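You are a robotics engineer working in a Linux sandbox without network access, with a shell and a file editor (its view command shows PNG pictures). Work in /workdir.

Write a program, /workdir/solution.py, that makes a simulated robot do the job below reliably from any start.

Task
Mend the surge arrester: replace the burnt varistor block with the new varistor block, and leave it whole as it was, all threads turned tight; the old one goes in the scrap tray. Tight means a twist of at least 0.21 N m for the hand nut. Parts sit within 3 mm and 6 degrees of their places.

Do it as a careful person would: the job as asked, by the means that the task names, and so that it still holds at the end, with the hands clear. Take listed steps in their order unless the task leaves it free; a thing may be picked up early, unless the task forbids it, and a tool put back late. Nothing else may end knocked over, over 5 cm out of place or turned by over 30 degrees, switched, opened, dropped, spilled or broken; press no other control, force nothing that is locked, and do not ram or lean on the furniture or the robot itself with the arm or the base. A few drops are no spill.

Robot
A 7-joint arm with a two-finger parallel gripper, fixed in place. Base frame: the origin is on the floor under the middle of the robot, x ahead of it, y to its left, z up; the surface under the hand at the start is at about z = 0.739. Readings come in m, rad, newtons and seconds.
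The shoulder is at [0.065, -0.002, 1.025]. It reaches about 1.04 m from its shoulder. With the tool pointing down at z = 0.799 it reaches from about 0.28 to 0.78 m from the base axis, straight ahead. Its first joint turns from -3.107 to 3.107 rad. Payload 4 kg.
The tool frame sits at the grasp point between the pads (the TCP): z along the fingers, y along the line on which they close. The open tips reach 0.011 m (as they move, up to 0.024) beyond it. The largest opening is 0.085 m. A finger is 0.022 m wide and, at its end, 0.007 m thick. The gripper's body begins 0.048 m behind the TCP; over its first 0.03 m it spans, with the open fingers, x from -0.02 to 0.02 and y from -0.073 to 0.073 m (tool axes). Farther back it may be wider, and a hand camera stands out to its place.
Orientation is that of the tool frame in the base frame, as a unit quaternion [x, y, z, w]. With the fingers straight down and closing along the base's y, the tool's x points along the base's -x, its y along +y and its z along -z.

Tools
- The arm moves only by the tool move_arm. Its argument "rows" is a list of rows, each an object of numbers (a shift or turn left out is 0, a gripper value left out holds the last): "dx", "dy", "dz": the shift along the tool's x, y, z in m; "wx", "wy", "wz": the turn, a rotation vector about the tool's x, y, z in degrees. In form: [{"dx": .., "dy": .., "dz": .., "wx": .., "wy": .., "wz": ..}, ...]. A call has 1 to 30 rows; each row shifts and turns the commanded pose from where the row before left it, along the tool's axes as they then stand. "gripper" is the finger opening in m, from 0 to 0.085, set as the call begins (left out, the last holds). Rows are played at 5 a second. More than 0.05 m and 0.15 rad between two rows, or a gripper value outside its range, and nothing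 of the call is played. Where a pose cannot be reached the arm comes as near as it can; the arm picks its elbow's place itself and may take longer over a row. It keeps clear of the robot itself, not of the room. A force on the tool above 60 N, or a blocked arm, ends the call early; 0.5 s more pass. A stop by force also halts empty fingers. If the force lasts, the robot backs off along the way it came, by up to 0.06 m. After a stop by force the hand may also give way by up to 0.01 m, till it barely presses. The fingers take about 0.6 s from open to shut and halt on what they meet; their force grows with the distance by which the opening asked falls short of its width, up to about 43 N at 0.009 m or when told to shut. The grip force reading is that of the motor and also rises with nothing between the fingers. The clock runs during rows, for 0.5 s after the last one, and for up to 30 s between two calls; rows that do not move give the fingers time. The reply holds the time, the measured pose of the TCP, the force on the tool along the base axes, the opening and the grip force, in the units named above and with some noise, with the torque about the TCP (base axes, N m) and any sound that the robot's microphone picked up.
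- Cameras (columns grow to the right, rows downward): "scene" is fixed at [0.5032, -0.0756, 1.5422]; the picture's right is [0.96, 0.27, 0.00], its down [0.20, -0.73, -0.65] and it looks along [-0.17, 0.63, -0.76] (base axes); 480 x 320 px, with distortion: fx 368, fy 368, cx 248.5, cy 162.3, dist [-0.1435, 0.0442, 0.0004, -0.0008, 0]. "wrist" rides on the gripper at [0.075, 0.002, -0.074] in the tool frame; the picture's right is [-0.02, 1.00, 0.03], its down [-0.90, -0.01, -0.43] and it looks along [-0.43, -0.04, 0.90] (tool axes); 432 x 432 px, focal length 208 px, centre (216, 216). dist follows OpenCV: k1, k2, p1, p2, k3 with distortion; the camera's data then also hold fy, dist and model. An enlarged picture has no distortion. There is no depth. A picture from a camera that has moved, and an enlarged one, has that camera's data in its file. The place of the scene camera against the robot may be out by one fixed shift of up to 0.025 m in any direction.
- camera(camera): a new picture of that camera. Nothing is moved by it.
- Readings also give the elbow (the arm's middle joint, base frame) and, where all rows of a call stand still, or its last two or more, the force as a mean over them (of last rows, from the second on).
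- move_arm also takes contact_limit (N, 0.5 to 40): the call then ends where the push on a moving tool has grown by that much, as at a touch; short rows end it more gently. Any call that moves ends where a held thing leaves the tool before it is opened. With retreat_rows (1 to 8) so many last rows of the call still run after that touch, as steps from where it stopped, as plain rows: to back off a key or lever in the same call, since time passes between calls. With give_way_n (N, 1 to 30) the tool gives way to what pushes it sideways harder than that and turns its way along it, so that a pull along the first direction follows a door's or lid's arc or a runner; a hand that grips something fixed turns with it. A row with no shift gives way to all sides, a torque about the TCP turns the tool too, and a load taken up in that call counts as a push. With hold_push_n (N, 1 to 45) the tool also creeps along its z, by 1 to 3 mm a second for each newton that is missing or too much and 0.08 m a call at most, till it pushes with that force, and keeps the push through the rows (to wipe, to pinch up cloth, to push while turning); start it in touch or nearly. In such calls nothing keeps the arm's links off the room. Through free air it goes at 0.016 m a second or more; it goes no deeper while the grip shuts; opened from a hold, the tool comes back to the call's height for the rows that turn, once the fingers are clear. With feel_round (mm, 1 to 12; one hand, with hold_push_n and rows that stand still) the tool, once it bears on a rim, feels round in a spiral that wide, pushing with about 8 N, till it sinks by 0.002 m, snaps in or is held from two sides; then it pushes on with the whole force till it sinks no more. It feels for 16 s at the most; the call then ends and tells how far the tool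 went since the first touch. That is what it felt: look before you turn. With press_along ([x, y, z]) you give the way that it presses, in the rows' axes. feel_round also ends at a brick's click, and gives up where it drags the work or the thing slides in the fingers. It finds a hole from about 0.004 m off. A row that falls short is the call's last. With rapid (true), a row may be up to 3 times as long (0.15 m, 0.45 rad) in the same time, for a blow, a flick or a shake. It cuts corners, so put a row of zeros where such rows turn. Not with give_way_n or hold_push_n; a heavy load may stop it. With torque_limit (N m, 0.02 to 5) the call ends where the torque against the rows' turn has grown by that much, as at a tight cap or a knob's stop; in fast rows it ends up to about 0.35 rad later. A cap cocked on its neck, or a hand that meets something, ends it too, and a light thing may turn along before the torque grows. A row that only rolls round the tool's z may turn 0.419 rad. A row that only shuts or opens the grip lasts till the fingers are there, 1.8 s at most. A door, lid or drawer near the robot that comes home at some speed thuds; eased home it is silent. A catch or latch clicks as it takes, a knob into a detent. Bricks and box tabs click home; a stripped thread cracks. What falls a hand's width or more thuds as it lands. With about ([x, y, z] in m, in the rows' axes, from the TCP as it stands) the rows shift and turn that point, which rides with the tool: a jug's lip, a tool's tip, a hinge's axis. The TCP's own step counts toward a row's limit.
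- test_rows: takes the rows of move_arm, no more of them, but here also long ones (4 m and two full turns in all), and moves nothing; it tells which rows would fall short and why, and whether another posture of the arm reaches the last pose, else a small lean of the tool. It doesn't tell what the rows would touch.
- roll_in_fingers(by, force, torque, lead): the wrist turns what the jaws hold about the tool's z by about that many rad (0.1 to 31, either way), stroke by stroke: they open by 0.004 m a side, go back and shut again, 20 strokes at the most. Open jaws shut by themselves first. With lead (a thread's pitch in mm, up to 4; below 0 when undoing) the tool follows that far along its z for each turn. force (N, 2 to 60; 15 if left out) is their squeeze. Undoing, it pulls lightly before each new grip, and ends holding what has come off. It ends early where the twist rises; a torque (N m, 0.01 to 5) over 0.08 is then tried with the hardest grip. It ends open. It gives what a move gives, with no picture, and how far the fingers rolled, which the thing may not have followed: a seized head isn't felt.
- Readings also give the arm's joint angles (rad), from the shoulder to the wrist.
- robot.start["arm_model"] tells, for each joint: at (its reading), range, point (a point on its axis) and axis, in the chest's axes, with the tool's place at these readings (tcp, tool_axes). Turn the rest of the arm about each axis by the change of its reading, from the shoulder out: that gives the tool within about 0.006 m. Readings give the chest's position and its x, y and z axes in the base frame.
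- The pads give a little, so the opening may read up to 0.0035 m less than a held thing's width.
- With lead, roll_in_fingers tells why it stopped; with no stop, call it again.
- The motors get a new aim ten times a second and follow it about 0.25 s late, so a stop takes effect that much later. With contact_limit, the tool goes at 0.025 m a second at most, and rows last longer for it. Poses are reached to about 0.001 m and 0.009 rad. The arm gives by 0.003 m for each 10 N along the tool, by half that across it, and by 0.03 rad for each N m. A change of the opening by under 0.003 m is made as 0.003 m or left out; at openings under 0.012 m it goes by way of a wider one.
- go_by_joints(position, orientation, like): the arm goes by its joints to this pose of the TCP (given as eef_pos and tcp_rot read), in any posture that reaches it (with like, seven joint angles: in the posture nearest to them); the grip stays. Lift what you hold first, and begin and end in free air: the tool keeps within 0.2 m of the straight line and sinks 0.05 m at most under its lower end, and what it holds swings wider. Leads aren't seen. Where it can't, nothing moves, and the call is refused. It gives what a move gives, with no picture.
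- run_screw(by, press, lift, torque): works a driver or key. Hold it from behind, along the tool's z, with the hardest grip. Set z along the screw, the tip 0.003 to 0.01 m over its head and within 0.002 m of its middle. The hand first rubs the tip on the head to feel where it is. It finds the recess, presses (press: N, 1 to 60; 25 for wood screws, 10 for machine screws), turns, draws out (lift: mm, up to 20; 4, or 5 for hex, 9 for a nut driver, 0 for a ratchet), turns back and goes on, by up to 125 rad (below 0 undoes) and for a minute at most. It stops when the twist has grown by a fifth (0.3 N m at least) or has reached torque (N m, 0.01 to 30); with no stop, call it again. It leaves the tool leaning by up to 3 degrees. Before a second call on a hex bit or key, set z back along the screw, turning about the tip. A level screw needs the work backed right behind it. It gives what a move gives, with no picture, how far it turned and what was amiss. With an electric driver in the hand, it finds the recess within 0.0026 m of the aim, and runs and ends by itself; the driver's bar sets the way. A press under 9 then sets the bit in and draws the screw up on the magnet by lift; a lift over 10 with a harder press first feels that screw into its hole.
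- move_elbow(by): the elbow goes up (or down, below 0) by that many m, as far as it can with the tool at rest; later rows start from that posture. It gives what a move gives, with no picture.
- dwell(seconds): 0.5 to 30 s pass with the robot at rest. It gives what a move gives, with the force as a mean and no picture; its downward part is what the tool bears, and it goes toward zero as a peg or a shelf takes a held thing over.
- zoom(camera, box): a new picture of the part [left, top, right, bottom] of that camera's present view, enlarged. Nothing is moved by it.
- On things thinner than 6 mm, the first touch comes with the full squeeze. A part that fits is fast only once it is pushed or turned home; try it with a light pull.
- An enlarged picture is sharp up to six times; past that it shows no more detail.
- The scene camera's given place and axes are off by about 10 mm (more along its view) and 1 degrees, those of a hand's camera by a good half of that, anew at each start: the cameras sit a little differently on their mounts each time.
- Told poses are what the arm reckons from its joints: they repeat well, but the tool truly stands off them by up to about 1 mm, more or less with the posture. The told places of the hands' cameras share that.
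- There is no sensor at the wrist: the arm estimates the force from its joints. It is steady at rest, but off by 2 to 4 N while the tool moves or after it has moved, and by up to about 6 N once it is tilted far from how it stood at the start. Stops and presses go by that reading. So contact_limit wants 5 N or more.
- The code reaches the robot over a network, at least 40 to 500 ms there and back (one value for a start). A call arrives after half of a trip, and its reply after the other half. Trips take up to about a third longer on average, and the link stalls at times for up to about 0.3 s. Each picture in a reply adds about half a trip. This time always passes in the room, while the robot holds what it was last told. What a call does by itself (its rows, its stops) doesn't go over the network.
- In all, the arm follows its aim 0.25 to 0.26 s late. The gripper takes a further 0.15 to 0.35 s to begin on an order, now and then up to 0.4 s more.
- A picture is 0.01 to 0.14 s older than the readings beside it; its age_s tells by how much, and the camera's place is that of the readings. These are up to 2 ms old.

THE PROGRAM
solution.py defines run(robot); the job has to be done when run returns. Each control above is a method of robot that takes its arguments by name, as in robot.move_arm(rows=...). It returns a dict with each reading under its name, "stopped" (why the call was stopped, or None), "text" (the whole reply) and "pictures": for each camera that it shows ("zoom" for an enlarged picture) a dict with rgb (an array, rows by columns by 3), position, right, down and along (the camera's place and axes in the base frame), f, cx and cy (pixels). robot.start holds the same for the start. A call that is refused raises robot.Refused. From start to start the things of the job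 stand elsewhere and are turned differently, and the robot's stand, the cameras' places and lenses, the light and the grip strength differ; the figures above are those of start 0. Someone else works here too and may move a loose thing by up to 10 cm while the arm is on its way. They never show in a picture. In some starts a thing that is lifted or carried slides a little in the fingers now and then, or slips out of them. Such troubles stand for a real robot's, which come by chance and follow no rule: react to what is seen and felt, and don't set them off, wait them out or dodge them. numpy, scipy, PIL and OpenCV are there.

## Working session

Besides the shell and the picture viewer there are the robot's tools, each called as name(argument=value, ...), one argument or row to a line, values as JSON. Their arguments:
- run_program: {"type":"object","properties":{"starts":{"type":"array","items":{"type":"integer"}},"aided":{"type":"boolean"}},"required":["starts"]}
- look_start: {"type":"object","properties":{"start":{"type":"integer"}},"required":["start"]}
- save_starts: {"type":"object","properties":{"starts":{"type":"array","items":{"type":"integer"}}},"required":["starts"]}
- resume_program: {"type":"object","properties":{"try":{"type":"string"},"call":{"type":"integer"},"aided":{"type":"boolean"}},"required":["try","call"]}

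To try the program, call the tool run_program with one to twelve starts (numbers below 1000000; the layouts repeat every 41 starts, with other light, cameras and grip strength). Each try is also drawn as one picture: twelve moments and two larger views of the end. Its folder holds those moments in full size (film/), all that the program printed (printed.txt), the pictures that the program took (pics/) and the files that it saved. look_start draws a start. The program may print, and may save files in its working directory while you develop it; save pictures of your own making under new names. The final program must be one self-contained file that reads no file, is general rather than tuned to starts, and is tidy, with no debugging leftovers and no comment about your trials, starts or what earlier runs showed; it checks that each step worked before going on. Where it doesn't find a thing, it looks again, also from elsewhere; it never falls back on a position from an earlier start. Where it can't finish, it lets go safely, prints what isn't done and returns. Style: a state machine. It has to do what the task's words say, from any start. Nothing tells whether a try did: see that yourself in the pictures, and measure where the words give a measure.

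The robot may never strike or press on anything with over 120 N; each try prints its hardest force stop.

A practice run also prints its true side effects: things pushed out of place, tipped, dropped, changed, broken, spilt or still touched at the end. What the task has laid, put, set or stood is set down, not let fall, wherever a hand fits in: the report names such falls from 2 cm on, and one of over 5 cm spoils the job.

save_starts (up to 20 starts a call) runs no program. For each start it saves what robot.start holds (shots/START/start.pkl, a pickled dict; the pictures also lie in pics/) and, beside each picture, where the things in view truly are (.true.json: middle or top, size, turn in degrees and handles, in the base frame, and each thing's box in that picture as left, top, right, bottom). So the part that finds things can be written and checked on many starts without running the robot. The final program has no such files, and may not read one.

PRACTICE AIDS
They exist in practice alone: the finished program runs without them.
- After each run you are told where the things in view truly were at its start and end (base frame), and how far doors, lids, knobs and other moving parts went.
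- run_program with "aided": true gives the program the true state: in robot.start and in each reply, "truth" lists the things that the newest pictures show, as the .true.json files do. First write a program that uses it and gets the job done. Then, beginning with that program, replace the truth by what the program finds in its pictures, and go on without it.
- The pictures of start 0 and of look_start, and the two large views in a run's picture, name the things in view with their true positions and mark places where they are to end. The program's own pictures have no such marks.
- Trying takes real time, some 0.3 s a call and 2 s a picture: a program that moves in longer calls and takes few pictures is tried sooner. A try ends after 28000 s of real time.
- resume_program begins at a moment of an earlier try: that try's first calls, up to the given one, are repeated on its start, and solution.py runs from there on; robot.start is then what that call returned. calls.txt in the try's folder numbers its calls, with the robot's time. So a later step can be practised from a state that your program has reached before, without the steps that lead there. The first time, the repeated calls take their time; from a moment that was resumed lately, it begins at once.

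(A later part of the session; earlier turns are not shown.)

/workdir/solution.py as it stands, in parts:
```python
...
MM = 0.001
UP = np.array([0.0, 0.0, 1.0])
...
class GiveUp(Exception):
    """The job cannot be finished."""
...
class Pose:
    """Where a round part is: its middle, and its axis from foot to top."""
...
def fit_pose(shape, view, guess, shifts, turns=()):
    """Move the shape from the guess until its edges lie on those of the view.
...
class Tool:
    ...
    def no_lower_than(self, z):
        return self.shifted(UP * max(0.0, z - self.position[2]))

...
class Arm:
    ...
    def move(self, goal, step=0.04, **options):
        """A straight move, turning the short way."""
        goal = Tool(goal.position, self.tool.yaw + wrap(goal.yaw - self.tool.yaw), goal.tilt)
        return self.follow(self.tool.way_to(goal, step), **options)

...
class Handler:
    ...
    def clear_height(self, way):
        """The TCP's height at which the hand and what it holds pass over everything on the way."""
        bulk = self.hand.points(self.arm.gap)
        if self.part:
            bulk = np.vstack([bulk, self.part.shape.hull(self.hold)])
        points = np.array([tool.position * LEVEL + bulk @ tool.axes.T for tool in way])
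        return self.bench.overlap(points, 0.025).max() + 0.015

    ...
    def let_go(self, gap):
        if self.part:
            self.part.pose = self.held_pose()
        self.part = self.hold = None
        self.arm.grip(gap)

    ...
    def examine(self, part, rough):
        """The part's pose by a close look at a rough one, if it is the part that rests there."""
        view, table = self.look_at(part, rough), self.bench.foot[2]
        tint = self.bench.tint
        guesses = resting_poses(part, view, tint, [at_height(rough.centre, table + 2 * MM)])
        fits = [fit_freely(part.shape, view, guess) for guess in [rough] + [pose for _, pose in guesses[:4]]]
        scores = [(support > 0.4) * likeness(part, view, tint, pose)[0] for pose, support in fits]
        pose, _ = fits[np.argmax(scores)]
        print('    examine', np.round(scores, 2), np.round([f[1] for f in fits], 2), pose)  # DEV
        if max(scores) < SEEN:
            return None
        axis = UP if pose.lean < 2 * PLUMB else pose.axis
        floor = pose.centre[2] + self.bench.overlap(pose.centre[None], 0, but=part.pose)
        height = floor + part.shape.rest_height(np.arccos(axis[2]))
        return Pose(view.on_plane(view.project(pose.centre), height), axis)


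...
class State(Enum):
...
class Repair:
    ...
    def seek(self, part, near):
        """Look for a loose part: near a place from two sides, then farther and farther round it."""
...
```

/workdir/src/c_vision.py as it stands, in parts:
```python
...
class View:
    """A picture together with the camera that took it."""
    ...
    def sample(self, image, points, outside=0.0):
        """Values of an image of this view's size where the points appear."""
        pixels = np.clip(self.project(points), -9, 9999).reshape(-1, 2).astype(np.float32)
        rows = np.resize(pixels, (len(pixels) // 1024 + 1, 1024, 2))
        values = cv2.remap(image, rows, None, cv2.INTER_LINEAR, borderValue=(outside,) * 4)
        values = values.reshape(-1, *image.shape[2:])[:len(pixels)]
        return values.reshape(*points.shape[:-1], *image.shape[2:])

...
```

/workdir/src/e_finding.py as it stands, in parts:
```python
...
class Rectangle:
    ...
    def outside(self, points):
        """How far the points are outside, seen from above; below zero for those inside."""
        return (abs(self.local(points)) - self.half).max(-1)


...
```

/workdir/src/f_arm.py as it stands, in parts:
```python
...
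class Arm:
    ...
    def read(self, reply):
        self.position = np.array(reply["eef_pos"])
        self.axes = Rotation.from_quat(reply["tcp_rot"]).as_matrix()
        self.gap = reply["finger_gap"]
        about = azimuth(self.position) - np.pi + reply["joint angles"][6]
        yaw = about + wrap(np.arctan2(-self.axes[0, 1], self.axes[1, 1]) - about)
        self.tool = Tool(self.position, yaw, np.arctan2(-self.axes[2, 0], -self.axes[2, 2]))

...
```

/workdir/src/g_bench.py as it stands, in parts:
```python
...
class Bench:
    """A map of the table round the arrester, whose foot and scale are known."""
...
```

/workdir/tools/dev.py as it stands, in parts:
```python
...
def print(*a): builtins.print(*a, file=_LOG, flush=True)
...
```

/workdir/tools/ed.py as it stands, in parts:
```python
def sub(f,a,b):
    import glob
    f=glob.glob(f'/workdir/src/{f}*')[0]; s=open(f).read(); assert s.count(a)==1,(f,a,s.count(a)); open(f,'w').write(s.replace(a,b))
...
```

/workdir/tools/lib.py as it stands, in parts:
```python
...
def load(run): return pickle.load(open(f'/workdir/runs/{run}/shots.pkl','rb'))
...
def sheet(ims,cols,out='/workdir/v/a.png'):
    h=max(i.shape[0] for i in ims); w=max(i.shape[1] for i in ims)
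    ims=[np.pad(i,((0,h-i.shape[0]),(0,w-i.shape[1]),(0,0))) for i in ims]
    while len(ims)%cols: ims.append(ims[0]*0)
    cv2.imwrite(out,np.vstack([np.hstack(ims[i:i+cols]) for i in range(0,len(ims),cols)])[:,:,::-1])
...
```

```bash
cd /workdir && cat src/k_repair.py; cat tools/build.sh tools/dev.py tools/inj_drop.py tools/sum.sh
```

```text
# ---------------------------------------------------------------- the job

TABLE_HEIGHT = 0.739
THREAD_PITCH = 1.25     # mm
TIGHT = 0.45            # N m

# Where the brass ring is looked at from: yaw from the arm's heading, tilt, and the ring's place in the tool's axes.
RING_VIEWS = [(-1.57, 0.0, (0.06, 0.0, 0.065)), (-1.57, 0.45, (0.0, 0.0, 0.055)), (-1.57, -0.45, (0.0, 0.0, 0.045)),
              (-3.1, 0.0, (0.0, 0.0, 0.035)), (-2.0, 0.0, (0.0, 0.0, 0.035)), (-0.8, 0.0, (0.0, 0.0, 0.035)),
              (-0.8, 0.0, (0.04, 0.06, 0.07)), (-0.8, 0.0, (0.04, -0.06, 0.07)), (-0.8, 0.2, (0.0, 0.0, 0.16))]


class State(Enum):
    SURVEY = auto()
    MEASURE = auto()
    MAP = auto()
    CHOOSE = auto()
    INSPECT = auto()
    FIND = auto()
    PICK_UP = auto()
    UNSCREW = auto()
    LIFT = auto()
    SET_DOWN = auto()
    FIND_TRAY = auto()
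    PUT_ON = auto()
    TIGHTEN = auto()
    CHECK = auto()
    DONE = auto()


class Place(Enum):
    TABLE = auto()
    TRAY = auto()
    ROD = auto()


class Repair:
    """The state machine. Each state is a method of its name that returns the next state."""

    TRIES = 12

    def __init__(self, robot):
        self.robot = robot
        self.arm = Arm(robot)
        self.hand = Hand(self.arm)
        self.sightings = self.arrester_sightings()
        self.visits = Counter()
        self.foot = self.scale = self.bench = self.handler = None
        self.spare = self.burnt = self.disc = self.nut = None
        self.stack = []                 # the parts on the rod, from the bottom up
        self.to_fit = []                # the parts that are to go on, from the top down
        self.part = self.goal = None    # the part whose turn it is, and its place

    def run(self):
        state = State.SURVEY
        try:
            while state is not State.DONE:
                state = self.step(state)
            print("The arrester is mended, its nut is tight, and the burnt block is in the scrap tray.")
        except (GiveUp, self.robot.Refused) as reason:
            self.give_up(reason)

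    def step(self, state):
        _G['state'] = f"{state.name} {self.part.name if self.part else ''}"; print('STATE', _G['state'], self.goal)  # DEV
        self.visits[state, self.part, self.goal] += 1
        if self.visits[state, self.part, self.goal] > self.TRIES:
            raise GiveUp(f"the step {state.name} keeps failing")
        try:
            return getattr(self, state.name.lower())()
        except Slipped:
            print(f"The {self.part.name} slipped out of the fingers.")
            self.handler.let_go(self.part.shape.width + 0.014)
            return State.FIND
        except Hindered:
            print('HINDERED')  # DEV
            return state

    # -------- getting to know the bench

    def arrester_sightings(self):
        """Places where the hand's camera sees an arrester, looking first where the scene camera suggests."""
        scene = View(self.robot.camera(camera="scene")["pictures"]["scene"])
        aim = scene.on_plane(scene.centre, TABLE_HEIGHT)
        sweep = [at_height(SHOULDER + 0.58 * heading(azimuth(aim) + turn), TABLE_HEIGHT)
                 for turn in (0, 0.3, -0.3, 0.8, -0.8)]
        for point in [find_arrester(scene, aim, 0.4), *sweep]:
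            if point is not None:
                self.arm.swing_to(overlook(point))
                foot = find_arrester(self.hand.look(point), point, 0.25)
                if foot is not None:
                    yield foot

    def survey(self):
        self.arm.grip(WIDEST)
        self.foot = next(self.sightings, None)
        if self.foot is None:
            raise GiveUp("the arrester was not found")
        return State.MEASURE

    def measure(self):
        """Find the rod's axis, the parts' size and the camera's error from views all round the nut."""
        ring, sightings = self.foot + UP * 0.143, []
        for number, (turn, tilt, offset) in enumerate(RING_VIEWS):
            self.arm.move(Tool.at(ring, offset, azimuth(ring) + turn, tilt).within_reach())
            view = self.hand.look(ring, 0.04 if sightings else 0.05)
            pixels = find_brass_ring(view, ring, 0.03)
            if pixels is not None:
                sightings.append((self.arm.axes, view, pixels))
                shift, twist, ring, misfit = calibrate(sightings, self.foot[2] + 0.143)
            elif len(sightings) <= number / 2:
                break
        if len(sightings) >= len(RING_VIEWS) - 1 and misfit < 0.4 * MM:
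            for axes, view, _ in sightings:
                view.correct(axes @ shift, twist)
            support, self.scale, plate = measure_plate([view for _, view, _ in sightings], ring)
            print('CAL', shift, twist, ring, round(misfit * 1000, 2), round(support, 2), self.scale)  # DEV
            if support > 0.3:
                self.hand.correct(shift, twist)
                self.foot = plate - UP * 114.3 * MM * self.scale
                return State.MAP
        self.arm.move(overlook(self.foot))
        return State.SURVEY

    def map(self):
        self.arm.move(overlook(self.foot))
        self.bench = Bench(self.hand.look(self.foot), self.foot, self.scale)
        self.handler = Handler(self.hand, self.bench)
        self.spare = make_block("new varistor block", self.scale)
        self.disc, self.nut = make_disc(self.scale), make_nut(self.scale)
        blocks = [make_block("sound varistor block", self.scale) for _ in range(3)]
        self.stack = [*blocks, self.disc, make_housing(self.scale), make_plate(self.scale), self.nut]
        for part, height in zip(self.stack, (29, 51.7, 74.4, 97.1, 29, 108.6, 120)):
            part.pose = part.seat = Pose(self.foot + UP * (height * MM * self.scale + part.shape.height / 2))
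        self.bench.parts = [*self.stack, self.spare]
        print('MAP', self.foot, self.bench.tray, self.bench.leaflet); pickle.dump((self.foot, self.scale), open('foot.pkl', 'wb'))  # DEV
        self.seek(self.spare, (self.foot + self.bench.tray.centre) / 2 if self.bench.tray else self.foot)
        return State.CHOOSE

    def seek(self, part, near):
        """Look for a loose part: near a place from two sides, then farther and farther round it."""
        near = at_height(near, self.foot[2])
        around = near + np.vstack([circle(0.2, 0, 6), circle(0.4, 0, 10)])
        around = around[abs(length(around[:, :2] - SHOULDER[:2]) - 0.55) < 0.27]
        self.handler.rise()
        self.arm.grip(WIDEST)
        for point, turn in [(near, -0.6), (near, -2.4), *((point, -0.6) for point in around), (near, -4.6)]:
            self.handler.travel(overlook(point, 0.27, turn))
            pose = self.handler.search(part, point)
            if pose:
                part.pose = pose
                return
        raise GiveUp(f"the {part.name} was not found")

    def find(self):
        part = self.part
        if self.bench.off_axis(part.pose.centre) < 0.03:
            self.handler.rise()
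            self.arm.grip(WIDEST)
            self.face_the_rod(part.seat.centre)
            if self.handler.confirm(part, Pose(part.seat.centre + UP * 3 * MM)):
                return State.PICK_UP
        near, part.pose = part.pose.centre, Pose(at_height(part.pose.centre, self.foot[2] + part.shape.height / 2))
        self.seek(part, near)
        return State.PICK_UP

    def find_tray(self):
        near = self.bench.tray.centre if self.bench.tray else self.foot
        for point in [near, self.foot, *(near + circle(0.15, 0, 4))]:
            self.handler.travel(overlook(point))
            tray = self.bench.tray_in(self.hand.look(point))
            if tray:
                self.bench.tray = tray
                return State.SET_DOWN if self.handler.part else State.CHECK
        raise GiveUp("the scrap tray was not found")

    def face_the_rod(self, point, turn=-1.2):
        tool = Tool.at(point, (0, 0, 0.1), azimuth(point) + turn, 0.35).within_reach()
        self.handler.travel(tool.no_lower_than(self.handler.clear_height([tool])))

    # -------- deciding

    def choose(self):
        if self.burnt is None and self.stack[-1] is self.disc:
            return State.INSPECT
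        if self.burnt is None or self.burnt in self.stack:
            self.part = self.stack.pop()
            self.goal = Place.TRAY if self.part is self.burnt else Place.TABLE
            self.to_fit.append(self.spare if self.part is self.burnt else self.part)
        elif self.to_fit:
            self.part, self.goal = self.to_fit[-1], Place.ROD
        else:
            return State.FIND_TRAY
        return State.PICK_UP

    def inspect(self):
        """The burnt block is the one of the three whose side is dark and not green."""
        blocks, turn = self.stack[:3], -0.7 - 0.5 * self.visits[State.INSPECT, self.part, self.goal]
        self.face_the_rod(blocks[1].seat.centre, turn)
        view = self.hand.look(blocks[1].seat.centre, 0.05)
        side = circle(blocks[1].shape.radius, 0, 40)
        side = side[unit(side) @ unit((view.position - self.foot) * LEVEL) > 0.5]
        charred = [np.median(view.sample(view.tints, block.seat.centre + side) @ [-0.3, 1, 0]) for block in blocks]
        print('    charred', charred)  # DEV
        if max(charred) - np.median(charred) < 0.2:
            return State.INSPECT
        self.burnt = blocks[np.argmax(charred)]
        self.burnt.name, self.burnt.paint = "burnt varistor block", [(r, z, BLACK) for r, z, _ in self.burnt.paint]
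        self.spare.seat = self.burnt.seat
        return State.CHOOSE

    # -------- moving a part

    def pick_up(self):
        part, handler = self.part, self.handler
        screwed_on = part is self.nut and self.bench.is_on_rod(part.pose)
        grasp = handler.plan_grasp(part, self.goal is Place.ROD, [0.0] if screwed_on else TILTS)
        print('    grasp', grasp, round(grasp.tool.yaw - azimuth(grasp.tool.position), 2))  # DEV
        self.arm.grip(grasp.gap)
        handler.travel(grasp.tool.shifted(UP * HOVER))
        expected = part.pose
        if not handler.confirm(part, expected):
            part.misses.append(expected.centre)
            return State.FIND
        shift = part.pose.centre - expected.centre
        if length(shift) > 4 * MM or angle_between(part.pose.axis, expected.axis) > 0.12:
            return State.PICK_UP
        tool = grasp.tool.shifted(shift)
        self.arm.move(tool.shifted(UP * 0.025), step=0.01)
        if self.arm.feel_down(tool) < 0.3 * part.grip_depth * MM:
            if screwed_on:
                return State.TIGHTEN if self.goal is Place.ROD else State.UNSCREW
            if handler.close_on(part):
                handler.take_over(part)
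                return State.LIFT
        handler.let_go(grasp.gap)
        return State.FIND

    def centre_on_nut(self):
        """Bring the open fingers back round the nut, at the height where it is seen."""
        nut = self.nut
        if not self.handler.confirm(nut, nut.pose):
            raise Slipped
        below = fingertip(nut.shape.width) - nut.grip_depth * MM * self.scale + nut.shape.height / 2
        self.arm.move(Tool.at(nut.pose.centre, (0, 0, below), self.arm.tool.yaw))

    def unscrew(self):
        firm = self.visits[State.UNSCREW, self.part, self.goal] > 4
        reply = self.arm.call("roll_in_fingers", by=-31, force=60 if firm else 35, lead=-THREAD_PITCH)
        if "come off" not in reply["text"]:
            self.centre_on_nut()
            return State.UNSCREW
        self.nut.pose = Pose(self.nut.seat.centre + UP * 0.01)
        self.handler.take_over(self.nut)
        return State.LIFT

    def lift(self):
        """Draw the part straight up, off the rod if it is on it."""
        handler = self.handler
        if not self.arm.move(self.arm.tool.no_lower_than(handler.clear_height([self.arm.tool])), 0.01, contact_limit=25):
            handler.let_go(self.part.shape.width + 0.014)
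            return State.FIND
        return State.PUT_ON if handler.check_hold() and self.goal is Place.ROD else State.SET_DOWN

    def set_down(self):
        """Leave the part in the tray, or on the table for later or for a better grip."""
        part, handler, bench = self.part, self.handler, self.bench
        scrap = self.goal is Place.TRAY
        if scrap and not bench.tray:
            return State.FIND_TRAY
        spot = bench.tray.centre + UP * bench.TRAY_FLOOR if scrap else bench.free_spot(part)
        stance = handler.plan_release([spot, spot - 0.02 * heading(azimuth(spot))])
        print('    release', stance)  # DEV
        if not (stance and self.lower_onto(spot, stance, scrap)):
            bench.rule_out(spot)
            return State.FIND_TRAY if scrap else State.SET_DOWN
        handler.let_go(stance.gap)
        if part.pose.lean < 0.5:
            part.pose = Pose(at_height(part.pose.centre, spot[2] + part.shape.height / 2))
        self.arm.move(self.arm.tool.shifted(UP * HOVER), step=0.015)
        if not handler.confirm(part, part.pose):
            return State.FIND
        return State.CHOOSE if scrap or (self.goal is Place.TABLE and part.pose.lean < PLUMB) else State.PICK_UP

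    def lower_onto(self, spot, stance, red):
        """Carry the part over the spot and, if that is free, lower it till it bears. Tells whether it does."""
        handler = self.handler
        handler.travel(stance.tool.shifted(UP * 0.12))
        if not handler.sees_room(spot, red):
            return False
        handler.travel(stance.tool.shifted(UP * 0.025))
        return handler.lower(stance.tool.shifted(UP * -0.004)) < 0.008

    def put_on(self):
        part, handler = self.part, self.handler
        stance = handler.plan_seating(part, handler.hold)
        if stance is None or (part is self.nut and abs(stance.tool.tilt) > PLUMB):
            return State.SET_DOWN
        stroke = self.bench.rod_top - part.seat.centre[2] + part.shape.height / 2
        handler.travel(stance.tool.shifted(UP * (stroke + 0.018)))
        if not handler.check_hold():
            return State.SET_DOWN
        if abs(upright_tilt(handler.hold) - stance.tool.tilt) > 0.02:
            return State.PUT_ON
        tool = Tool.at(part.seat.centre, handler.hold.centre, stance.tool.yaw, stance.tool.tilt)
        tool = tool.shifted(_G['offset'](self))  # DEV
        self.arm.move(tool.shifted(UP * (stroke + 0.01)), step=0.01)
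        short = handler.lower(tool)
        print('    short', round(short * 1000, 1), 'of', round(stroke * 1000, 1), stance)  # DEV
        enough = stroke - 2 * MM if part is self.nut else SEATED
        if short > enough:
            self.arm.feel_round()
            print('    felt', (handler.held_pose().centre - part.seat.centre) * 1000)  # DEV
            short = handler.lower(self.arm.tool.shifted(UP * (part.seat.centre - handler.held_pose().centre)))
            print('    short', round(short * 1000, 1))  # DEV
        if short > enough:
            return State.LIFT
        if part is self.nut:
            return State.TIGHTEN
        handler.let_go(stance.gap)
        self.arm.move(self.arm.tool.shifted(UP * HOVER), step=0.015)
        return self.fitted() if handler.confirm(part, part.seat) and part.gap < SEATED else State.FIND

    def fitted(self):
        print('    gap', round(self.part.gap * 1000, 1))  # DEV
        self.part.pose = self.part.seat
        self.stack.append(self.to_fit.pop())
        return State.CHOOSE

    def tighten(self):
        handler = self.handler
        if handler.part:
            self.nut.pose, handler.part = handler.held_pose(), None
        reply = self.arm.call("roll_in_fingers", by=31, force=30, lead=THREAD_PITCH, torque=TIGHT)
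        self.centre_on_nut()
        if "rose to the torque" not in reply["text"]:
            return State.TIGHTEN
        if self.nut.gap > SEATED:
            return State.UNSCREW
        handler.rise()
        self.arm.grip(WIDEST)
        return self.fitted()

    # -------- ending

    def check(self):
        """With the hand high over the tray: the burnt block is still in it."""
        self.part, self.goal = self.burnt, Place.TRAY
        if not self.handler.confirm(self.burnt, self.burnt.pose):
            self.seek(self.burnt, self.bench.tray.centre)
        return State.DONE if self.bench.tray.outside(self.burnt.pose.centre) < -0.008 else State.PICK_UP

    def give_up(self, reason):
        undone = [f"the {part.name} is not fitted" for part in reversed(self.to_fit)]
        if self.burnt is None or self.burnt in self.stack or self.goal is Place.TRAY:
            undone.insert(0, "the burnt block is not in the scrap tray")
        print(f"Stopped, as {reason}. Not done: {'; '.join(undone)}.")
        if self.handler:
            with suppress(GiveUp, Slipped, Hindered, self.robot.Refused):
                if self.handler.part:
                    self.goal = Place.TABLE
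                    self.set_down()
            with suppress(Slipped, self.robot.Refused):
                if self.handler.part:
                    self.arm.feel_down(self.arm.tool.shifted(UP * (self.foot[2] - self.arm.position[2])))
            self.handler.let_go(self.arm.gap + 0.012)
            self.handler.rise()


def run(robot):
    Repair(robot).run()
#!/bin/bash
# build.sh            -> clean solution.py (lines marked DEV are dropped)
# build.sh files...   -> development build with those files appended
cd /workdir
if [ $# = 0 ]; then cat src/*.py | grep -v '# DEV' > solution.py; else cat src/*.py "$@" > solution.py; fi
python -m py_compile solution.py && wc -l solution.py


# ================================================================ development harness
import pickle, builtins, traceback, time
np.set_printoptions(precision=4, suppress=True, linewidth=220)
_LOG = open('log.txt', 'w'); _SHOTS = []; _G = dict(n=0, truth=None, state='', offset=lambda s: np.zeros(3))
def print(*a): builtins.print(*a, file=_LOG, flush=True)
_SKIP = ('clock','eef_pos','tcp_rot','force','moment','finger_gap','grasp_force','joint angles','elbow','chest position','chest axes','mean force')
class _Proxy:
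    def __init__(s, r): s.r = r; s.start = r.start; s.Refused = r.Refused
    def __getattr__(s, name):
        def f(**k):
            try: o = getattr(s.r, name)(**k)
            except s.r.Refused as e: print('  REFUSED', name, e); raise
            _G['n'] += 1
            if name in ('camera', 'zoom'): _G['truth'] = o.get('truth'); return o
            extra = [l[:150] for l in o['text'].split('\n') if l.split(':')[0] not in _SKIP and not l.startswith(('joints allow', 'stopped'))]
            print(' ', _G['n'], name, len(k.get('rows', '')), {a: (round(b, 3) if isinstance(b, float) else b) for a, b in k.items() if a not in ('rows', 'position', 'orientation', 'like')} or '', 't', o.get('clock'), 'p', o.get('eef_pos'), 'F', o.get('force'), 'g', o.get('finger_gap'), 'q', np.round(o.get('joint angles', 0), 2).tolist(), (o['stopped'] or '')[:110], extra or '')
            return o
        return f
_look = Hand.look
def _look2(self, point, half=np.inf):
    v = _look(self, point, half)
    _SHOTS.append(dict(tag=_G['state'], pic=dict(rgb=v.rgb.astype(np.uint8), position=v.position.copy(), right=v.axes[:, 0].copy(), down=v.axes[:, 1].copy(), along=v.axes[:, 2].copy(), f=v.focal[0], cx=v.centre[0] + .5, cy=v.centre[1] + .5), hidden=np.packbits(v.hidden > 0), p=self.arm.position, R=self.arm.axes, gap=self.arm.gap, truth=_G['truth'], point=point, half=half, n=_G['n']))
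    print(' ', _G['n'], 'pic', len(_SHOTS) - 1, half)
    return v
Hand.look = _look2
_run = run
def run(robot):
    t = time.process_time()
    try: _run(_Proxy(robot))
    except Exception: print('CRASH', traceback.format_exc()); builtins.print('CRASH')
    finally:
        pickle.dump(_SHOTS, open('shots.pkl', 'wb')); print('CPU', round(time.process_time() - t))

# drops made on purpose, to practise the recovery
_travel = Handler.travel; _D = {}
def _travel2(self, goal):
    if 'plan' not in _D:
        _D['rng'] = r = np.random.default_rng(int(self.bench.foot[0] * 1e6))
        _D['plan'] = set(r.choice(len(self.bench.parts), 4, replace=False, p=np.array([.2, .5, 1, 1, 1.5, 1, 2, 1]) / 8.2).tolist()); _D['n'] = Counter()
    r = _D['rng']
    if self.part and self.bench.parts.index(self.part) in _D['plan'] and length((goal.position - self.arm.position) * LEVEL) > 0.05 and (r.random() < 0.5 or 'PUT_ON' in _G['state']):
        _D['plan'].discard(self.bench.parts.index(self.part))
        share = r.uniform(0.1, 0.9); s = self.arm.tool
        mid = Tool(at_height(s.position + (goal.position - s.position) * share, max(s.position[2], goal.position[2])), s.yaw, s.tilt + r.choice([0, 0.25, -0.3]))
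        _travel(self, mid.no_lower_than(self.clear_height([mid])))
        print('INJECT drop', self.part.name, round(share, 2), self.held_pose())
        self.arm.robot.move_arm(rows=[{'dx': 0.01}] * 3, gripper=min(0.085, self.part.shape.width + 0.02))
        raise Slipped
    _travel(self, goal)
Handler.travel = _travel2
#!/bin/bash
# one line for each try of a batch: the unusual states, the seating gaps and the ending
for d in $(ls -d /workdir/runs/$1_start* | sort -t t -k3 -n); do
python - $d <<'P'
import sys,re,collections
L=open(sys.argv[1]+'/log.txt').read().split('\n')
st=collections.Counter(re.sub(r'Place\.|varistor |porcelain |pressure |hand |end ','',l[6:]) for l in L if l.startswith('STATE'))
odd=[f'{k}x{n}' for k,n in st.items() if k.startswith('FIND ') or (n>(2 if 'sound' in k else 1) and not k.startswith(('CHOOSE','UNSCREW nut TABLE','TIGHTEN'))) or k.startswith('UNSCREW nut ROD')]
gaps=[l.split()[1] for l in L if l.startswith('    gap')]; short=[l.split()[1] for l in L if l.startswith('    short')]
ev=[l[:110] for l in L if re.match('The .* slipped|HINDERED|Stopped|CRASH|  REFUSED',l)]
print(sys.argv[1].split('start')[1],'OK' if any('is mended' in l for l in L) else 'FAIL','un',st['UNSCREW nut TABLE'],'ti',st['TIGHTEN nut ROD'],'short',' '.join(short),'gap',' '.join(gaps),odd,ev,L[-2])
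P
done
```

```bash
cd /workdir && cat tools/ed.py && python - <<'P'
import sys; sys.path.insert(0,'tools')
from ed import *
sub('h',"(support > 0.4) * likeness","(support > 0.35) * likeness")
sub('k',"""        handler.let_go(grasp.gap)
        return State.FIND
""","""        handler.let_go(grasp.gap)
        part.misses.append(part.pose.centre)
        return State.FIND
""")
sub('k',"""                part.pose = pose
                return
        raise GiveUp(f"the {part.name} was not found")
""","""                part.pose = pose
                return
        if not part.misses:
            raise GiveUp(f"the {part.name} was not found")
        part.misses = []
        self.seek(part, near)
""")
P
tools/build.sh; awk 'length>120' solution.py; cp solution.py clean_v1.py
```

```text
def sub(f,a,b):
    import glob
    f=glob.glob(f'/workdir/src/{f}*')[0]; s=open(f).read(); assert s.count(a)==1,(f,a,s.count(a)); open(f,'w').write(s.replace(a,b))
def between(f,a,b,new):
    import glob
    f=glob.glob(f'/workdir/src/{f}*')[0]; s=open(f).read(); i=s.index(a); j=s.index(b,i) if b else len(s); open(f,'w').write(s[:i]+new+s[j:])
1428 solution.py
        pose, support = fit_pose(shape, view, Pose(expected.centre - 3 * MM * UP, expected.axis), ways * [[7], [0.7], [0.3]])
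        if not self.arm.move(self.arm.tool.no_lower_than(handler.clear_height([self.arm.tool])), 0.01, contact_limit=25):
```

```bash
cd /workdir && python - <<'P'
import sys; sys.path.insert(0,'tools')
from ed import *
sub('h',"""        pose, support = fit_pose(shape, view, Pose(expected.centre - 3 * MM * UP, expected.axis), ways * [[7], [0.7], [0.3]])
""","""        slid = Pose(expected.centre - 3 * MM * UP, expected.axis)
        pose, support = fit_pose(shape, view, slid, ways * [[7], [0.7], [0.3]])
""")
sub('k',"""        if not self.arm.move(self.arm.tool.no_lower_than(handler.clear_height([self.arm.tool])), 0.01, contact_limit=25):
""","""        clear = self.arm.tool.no_lower_than(handler.clear_height([self.arm.tool]))
        if not self.arm.move(clear, step=0.01, contact_limit=25):
""")
P
tools/build.sh; awk 'length>120' solution.py; python -m pyflakes solution.py; cp solution.py clean_v1.py
```

```text
1430 solution.py
python3.13: No module named pyflakes
```

run_program(
  starts=[123,125,127,129,131,133],
)

```text
start 123: the program ran to its end; ended at 672 s after 201 calls; force stops 0; side effects: none; picture: runs/015_start123/film.png
truly, at the start (base frame, m): varistor block middle [0.408, 0.442, 0.751], turned -158.0 degrees; porcelain housing middle [0.331, 0.532, 0.807], turned -41.0 degrees; end plate middle [0.331, 0.532, 0.853], turned -41.0 degrees; hand nut middle [0.331, 0.532, 0.869], turned -28.0 degrees; scrap tray top [0.584, 0.378, 0.743], turned -34.0 degrees
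truly, at the end (base frame, m): porcelain housing middle [0.33, 0.532, 0.807], turned -40.0 degrees; end plate middle [0.331, 0.533, 0.853], turned -41.0 degrees; hand nut middle [0.331, 0.532, 0.867], turned 44.0 degrees; burnt varistor block middle [0.585, 0.38, 0.755], turned -135.0 degrees; scrap tray top [0.584, 0.378, 0.743], turned -34.0 degrees; scrap tray middle [0.584, 0.378, 0.754], turned -34.0 degrees
The arrester is mended, its nut is tight, and the burnt block is in the scrap tray.

start 125: the program ran to its end; ended at 876 s after 235 calls; force stops 0; side effects: none; picture: runs/015_start125/film.png
truly, at the start (base frame, m): varistor block middle [0.255, 0.396, 0.742], turned -95.0 degrees; porcelain housing middle [0.165, 0.585, 0.8], turned -34.0 degrees; end plate middle [0.165, 0.585, 0.847], turned -34.0 degrees; hand nut middle [0.165, 0.585, 0.864], turned 88.0 degrees; scrap tray top [0.343, 0.492, 0.735], turned -70.0 degrees
truly, at the end (base frame, m): porcelain housing middle [0.163, 0.585, 0.8], turned -34.0 degrees; end plate middle [0.165, 0.586, 0.847], turned -34.0 degrees; hand nut middle [0.165, 0.585, 0.861], turned -51.0 degrees; burnt varistor block middle [0.346, 0.493, 0.747], turned -54.0 degrees; scrap tray top [0.343, 0.492, 0.735], turned -70.0 degrees; scrap tray middle [0.343, 0.492, 0.747], turned -70.0 degrees
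The arrester is mended, its nut is tight, and the burnt block is in the scrap tray.

start 127: the program ran to its end; ended at 747 s after 231 calls; force stops 0; side effects: none; picture: runs/015_start127/film.png
truly, at the start (base frame, m): varistor block middle [0.481, -0.376, 0.758], turned -19.0 degrees; porcelain housing middle [0.642, -0.081, 0.817], turned -102.0 degrees; end plate middle [0.642, -0.081, 0.864], turned -102.0 degrees; hand nut middle [0.642, -0.081, 0.881], turned 77.0 degrees; scrap tray top [0.52, -0.208, 0.75], turned -130.0 degrees; scrap tray middle [0.52, -0.208, 0.762], turned -130.0 degrees
truly, at the end (base frame, m): porcelain housing middle [0.642, -0.08, 0.817], turned -102.0 degrees; end plate middle [0.642, -0.081, 0.864], turned -97.0 degrees; hand nut middle [0.642, -0.081, 0.879], turned -153.0 degrees; burnt varistor block middle [0.521, -0.212, 0.762], turned -111.0 degrees; scrap tray top [0.52, -0.208, 0.75], turned -130.0 degrees; scrap tray middle [0.52, -0.208, 0.762], turned -130.0 degrees
The end plate slipped out of the fingers.
The arrester is mended, its nut is tight, and the burnt block is in the scrap tray.

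start 129: the program ran to its end; ended at 827 s after 252 calls; force stops 0; side effects: none; picture: runs/015_start129/film.png
truly, at the start (base frame, m): varistor block middle [0.482, -0.012, 0.762], turned -40.0 degrees; porcelain housing middle [0.591, 0.025, 0.822], turned -96.0 degrees; end plate middle [0.591, 0.025, 0.871], turned -96.0 degrees; hand nut middle [0.591, 0.025, 0.886], turned -96.0 degrees; scrap tray top [0.542, -0.231, 0.754], turned -28.0 degrees; scrap tray middle [0.542, -0.231, 0.766], turned -28.0 degrees
truly, at the end (base frame, m): porcelain housing middle [0.592, 0.026, 0.822], turned -97.0 degrees; end plate middle [0.591, 0.025, 0.871], turned -100.0 degrees; hand nut middle [0.591, 0.025, 0.886], turned -75.0 degrees; burnt varistor block middle [0.545, -0.232, 0.766], turned -127.0 degrees; scrap tray top [0.542, -0.231, 0.754], turned -28.0 degrees; scrap tray middle [0.542, -0.231, 0.766], turned -28.0 degrees
The new varistor block slipped out of the fingers.
The arrester is mended, its nut is tight, and the burnt block is in the scrap tray.

start 131: the program ran to its end; ended at 901 s after 249 calls; force stops 0; side effects: none; picture: runs/015_start131/film.png
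truly, at the start (base frame, m): varistor block middle [0.542, -0.084, 0.757], turned 46.0 degrees; porcelain housing middle [0.642, 0.188, 0.819], turned -76.0 degrees; end plate middle [0.642, 0.188, 0.869], turned -76.0 degrees; hand nut middle [0.642, 0.188, 0.884], turned -76.0 degrees; scrap tray top [0.65, -0.032, 0.749], turned -77.0 degrees
truly, at the end (base frame, m): porcelain housing middle [0.643, 0.188, 0.819], turned -76.0 degrees; end plate middle [0.642, 0.188, 0.868], turned -76.0 degrees; hand nut middle [0.642, 0.188, 0.884], turned -36.0 degrees; burnt varistor block middle [0.652, -0.034, 0.761], turned -112.0 degrees; scrap tray top [0.65, -0.032, 0.749], turned -77.0 degrees; scrap tray middle [0.65, -0.032, 0.76], turned -77.0 degrees
truly, parts that move: proving unit power switch turns from -18 (shut) to 18 (open) degrees: -18 at the start, -18 to -18 on the way, -18 at the end
The arrester is mended, its nut is tight, and the burnt block is in the scrap tray.

start 133: the program ran to its end; ended at 538 s after 195 calls; force stops 9, the hardest at 66 N; side effects: sa leaflet is still touched; picture: runs/015_start133/film.png
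truly, at the start (base frame, m): varistor block middle [0.187, 0.394, 0.761], turned 117.0 degrees; porcelain housing middle [0.272, 0.523, 0.818], turned -43.0 degrees; end plate middle [0.272, 0.523, 0.864], turned -43.0 degrees; hand nut middle [0.272, 0.523, 0.878], turned -43.0 degrees; scrap tray top [0.448, 0.383, 0.753], turned -13.0 degrees; scrap tray middle [0.448, 0.383, 0.765], turned -13.0 degrees; leaflet middle [0.465, 0.672, 0.878], turned -40.0 degrees
truly, at the end (base frame, m): varistor block middle [0.187, 0.394, 0.761], turned 117.0 degrees; varistor block middle [0.164, 0.638, 0.761], turned -31.0 degrees; pressure disc middle [0.461, 0.23, 0.755], turned -81.0 degrees; porcelain housing middle [0.035, 0.54, 0.789], turned -18.0 degrees; end plate middle [0.117, 0.566, 0.755], turned -27.0 degrees; hand nut middle [0.121, 0.485, 0.758], turned -33.0 degrees; burnt varistor block middle [0.451, 0.384, 0.765], turned -127.0 degrees; scrap tray top [0.448, 0.383, 0.753], turned -13.0 degrees; leaflet middle [0.504, 0.667, 0.878], turned 2.0 degrees; proving unit middle [0.796, 0.796, 0.886], turned -94.0 degrees; scrap tray middle [0.448, 0.383, 0.765], turned -13.0 degrees; clipboard middle [1.067, 0.55, 0.869], turned -43.0 degrees
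Stopped, as the step PICK_UP keeps failing. Not done: the new varistor block is not fitted; the sound varistor block is not fitted; the pressure disc is not fitted; the porcelain housing is not fitted; the end plate is not fitted; the hand nut is not fitted.
```

View /workdir/runs/015_start133/film.png

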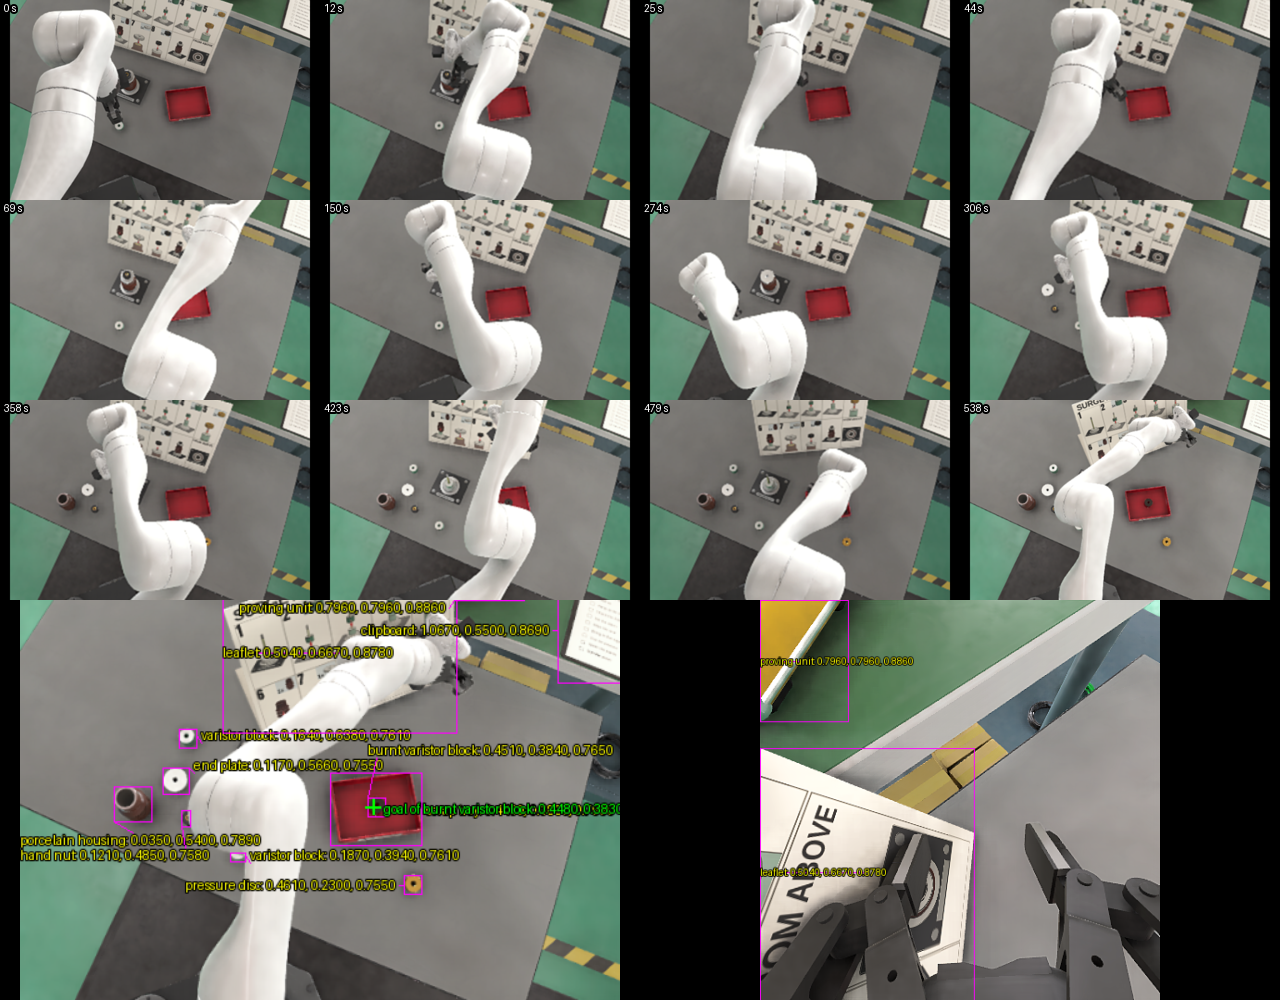

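```bash
cd /workdir/runs/015_start133 && ls | head; ls pics | wc -l; ls pics | tail -30; sed -n 120,200p calls.txt | cut -c1-200
```

```text
calls.txt
film
film.png
pics
printed.txt
solution.py
126
153_zoom.json
153_zoom.png
158_zoom.json
158_zoom.png
161_zoom.json
161_zoom.png
165_zoom.json
165_zoom.png
166_zoom.json
166_zoom.png
172_zoom.json
172_zoom.png
176_zoom.json
176_zoom.png
177_zoom.json
177_zoom.png
182_zoom.json
182_zoom.png
187_zoom.json
187_zoom.png
188_zoom.json
188_zoom.png
199_zoom.json
199_zoom.png
208_zoom.json
208_zoom.png
209_zoom.json
209_zoom.png
210_zoom.json
210_zoom.png
120 378.1 s move_arm
121 378.2 s zoom
122 380.2 s move_arm
123 384.2 s move_arm
124 384.4 s zoom
125 385.8 s move_arm
126 388.0 s move_arm
127 389.4 s move_arm
128 394.1 s move_arm
129 394.2 s zoom
130 398.8 s move_arm
131 398.9 s zoom
132 401.2 s move_arm
133 403.9 s move_arm
134 405.1 s move_arm
135 406.5 s move_arm
136 406.6 s zoom
137 408.5 s move_arm
138 412.1 s move_arm
139 412.2 s zoom
140 413.6 s move_arm
141 415.8 s move_arm
142 418.7 s move_arm
143 418.8 s zoom
144 422.7 s zoom
145 425.6 s move_arm
146 428.0 s move_arm
147 429.7 s move_arm
148 431.5 s move_arm
149 431.6 s zoom
150 433.0 s move_arm
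151 435.2 s move_arm
152 438.1 s move_arm
153 438.2 s zoom
154 441.1 s zoom
155 443.9 s move_arm
156 450.7 s move_arm
157 453.9 s move_arm
158 454.0 s zoom
159 455.4 s move_arm
160 457.1 s move_arm
161 463.8 s move_arm
162 466.7 s move_arm
163 466.8 s zoom
164 469.3 s zoom
165 472.3 s move_arm
166 479.1 s move_arm
167 482.3 s move_arm
168 484.0 s move_arm
169 485.5 s move_arm
170 487.1 s move_arm
171 489.1 s move_arm
172 490.7 s move_arm
173 492.5 s move_arm
174 492.6 s zoom
175 494.0 s move_arm
176 496.6 s move_arm
177 497.9 s move_arm
178 499.0 s move_arm
179 499.8 s move_arm
180 506.5 s move_arm
181 510.4 s move_arm
182 510.5 s zoom
183 512.9 s zoom
184 514.0 s zoom
185 516.5 s move_arm
186 523.3 s move_arm
187 527.2 s move_arm
188 528.2 s move_arm
189 530.2 s move_arm
190 531.2 s move_arm
191 533.1 s move_arm
192 534.2 s move_arm
193 536.1 s move_arm
194 537.3 s move_arm
195 538.3 s move_arm
```

```bash
cd /workdir && cat tools/lib.py | head -80; ls runs/015_start133/pics/*.png | head -28 | xargs -n1 basename | tr '\n' ' '; rm -f v/a.png; python - <<'P'
import glob,cv2,numpy as np
fs=sorted(glob.glob('runs/015_start133/pics/*.png'))
ims=[cv2.resize(cv2.imread(f),(400,400),interpolation=cv2.INTER_AREA) for f in fs[14:26]]
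for f,i in zip(fs[14:26],ims): cv2.putText(i,f[-12:-4],(5,15),0,.5,(0,255,255),1)
cv2.imwrite('v/a.png',np.vstack([np.hstack(ims[i:i+4]) for i in (0,4,8)]))
P
```

```text
import pickle,glob,sys,os
src=''.join(open(f).read() for f in sorted(glob.glob('/workdir/src/*.py')))
exec(compile(src,'solution_src','exec'))
np.set_printoptions(precision=2,suppress=True,linewidth=200)
def load(run): return pickle.load(open(f'/workdir/runs/{run}/shots.pkl','rb'))
def overlay(view,shape,pose,size=432,text='',crop=None):
    im=np.ascontiguousarray(view.rgb.astype(np.uint8)); k=size/im.shape[1]; im=cv2.resize(im,None,fx=k,fy=k,interpolation=cv2.INTER_AREA if k<1 else cv2.INTER_CUBIC)
    if pose is not None:
        p,t=shape.outline(pose,view.position)
        for u in (view.project(p+pose.centre)+0.5)*k-0.5: cv2.circle(im,(int(u[0]*16),int(u[1]*16)),12,(0,255,255),-1,cv2.LINE_AA,4)
    cv2.putText(im,text,(2,12),0,0.42,(255,255,0),1); return im
def sheet(ims,cols,out='/workdir/v/a.png'):
    h=max(i.shape[0] for i in ims); w=max(i.shape[1] for i in ims)
    ims=[np.pad(i,((0,h-i.shape[0]),(0,w-i.shape[1]),(0,0))) for i in ims]
    while len(ims)%cols: ims.append(ims[0]*0)
    cv2.imwrite(out,np.vstack([np.hstack(ims[i:i+cols]) for i in range(0,len(ims),cols)])[:,:,::-1])
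def cview(s,cal):
    v=View(s['pic'])
    if v.rgb.shape[0]==432:
        v.position=v.position+s['R']@cal[0]; v.axes=v.axes@Rotation.from_rotvec(cal[1]).as_matrix()
    return v
def data005():
    if os.path.exists('/workdir/v/cal005.pkl'): C=pickle.load(open('/workdir/v/cal005.pkl','rb'))
    for k,(cal,S,tz) in C.items(): yield k,load(k),cal,S,tz
def sview(s):
    v=View(s['pic']); v.hidden=np.unpackbits(s['hidden']).reshape(v.hidden.shape).astype(np.float32); return v
def runs(n): return sorted([os.path.basename(d) for d in glob.glob(f'/workdir/runs/{n:03d}_*')],key=lambda d:int(d.split('start')[1].split('_')[0]))
class FakeHand(Hand):
    def __init__(s,cam=(0.08,0,-0.075)):
        s.arm=None; s.lens=type('L',(),{})(); s.lens.position=np.array(cam)
def world(k,i=10):
    foot,S=pickle.load(open(f'/workdir/runs/{k}/foot.pkl','rb')); sh=load(k); b=Bench(sview(sh[i]),foot,S)
    st=[*[make_block('b%d'%j,S) for j in range(3)],make_disc(S),make_housing(S),make_plate(S),make_nut(S)]
    for part, height in zip(st, (29, 51.7, 74.4, 97.1, 29, 108.6, 120)): part.pose = part.seat = Pose(foot + UP * (height * MM * S + part.shape.height / 2))
    b.parts=st; return b,sh
000_scene.png 000_wrist.png 001_wrist.png 003_scene.png 005_zoom.png 008_zoom.png 010_zoom.png 012_zoom.png 015_zoom.png 018_zoom.png 020_zoom.png 023_zoom.png 025_zoom.png 027_zoom.png 030_zoom.png 035_zoom.png 036_zoom.png 038_zoom.png 039_zoom.png 042_zoom.png 043_zoom.png 046_zoom.png 047_zoom.png 051_zoom.png 057_zoom.png 061_zoom.png 066_zoom.png 068_zoom.png 
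```

View /workdir/v/a.png

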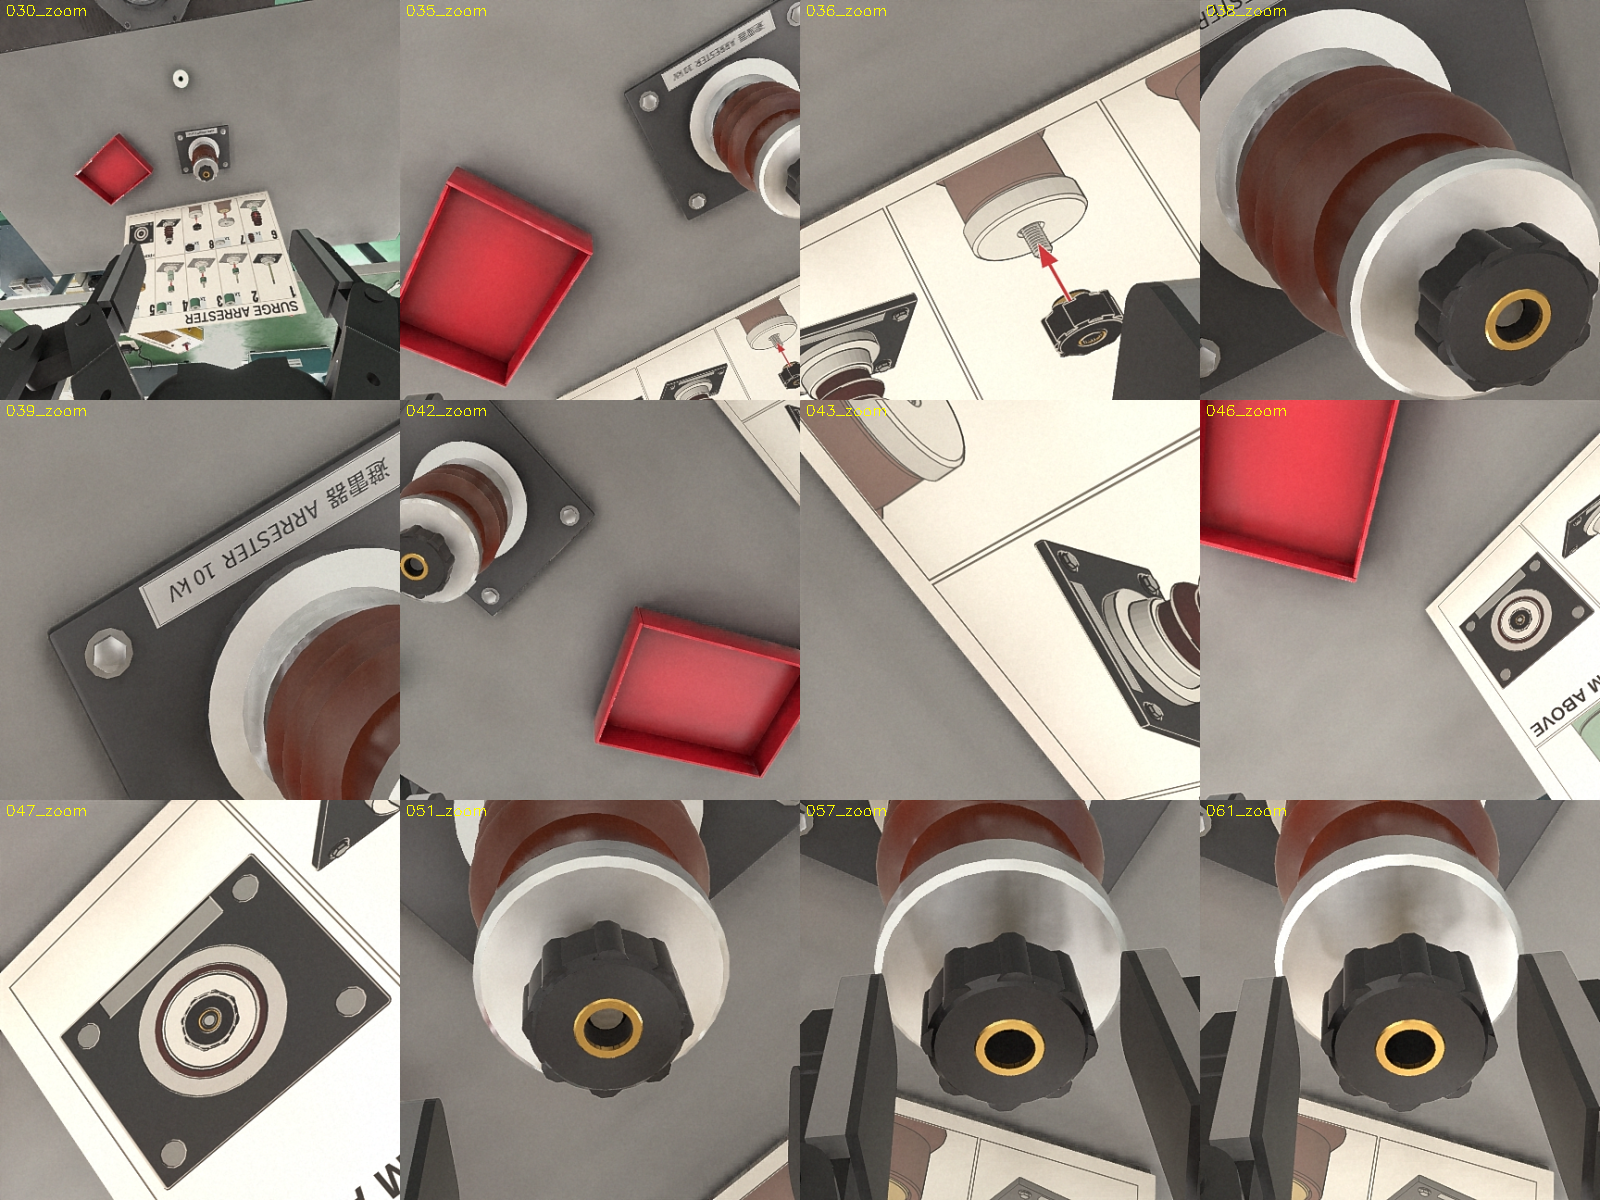

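```bash
cd /workdir && cat runs/015_start133/pics/030_zoom.json | head -c 900; cat > tools/t20.py <<'P'
exec(open('/workdir/tools/lib.py').read())
import json
def pview(run,name):
    j=json.load(open(f'/workdir/runs/{run}/pics/{name}.json')); j['rgb']=cv2.imread(f'/workdir/runs/{run}/pics/{name}.png')[:,:,::-1]; return View(j)
v=pview('015_start133','030_zoom'); foot=np.array([0.272,0.523,0.7495])
b=Bench(v,foot,1.0); print(b.leaflet,b.tray,b.tint)
im=v.sample(v.rgb,b.grid).astype(np.uint8); im2=im.copy(); im2[b.bare,1]=200
if b.leaflet: im2[abs(b.leaflet.outside(b.grid))<0.002]=(255,0,0)
sheet([im,im2],2)
P
rm -f v/a.png; python tools/t20.py
```

```text
{"position": [0.161, 0.4141, 1.2103], "right": [-0.6362, 0.7713, 0.0175], "down": [0.6618, 0.5341, 0.5262], "along": [0.3965, 0.3463, -0.8502], "f": 210.8, "cx": 216.0, "cy": 216.0, "age_s": 0.112}Rectangle(centre=array([0.41, 0.71, 0.75]), yaw=np.float64(0.8556832037255218), half=array([0.1 , 0.15])) Rectangle(centre=array([0.44, 0.38, 0.75]), yaw=np.float64(1.347319693923933), half=array([0.06, 0.07])) [4.99 0.03 0.04]
```

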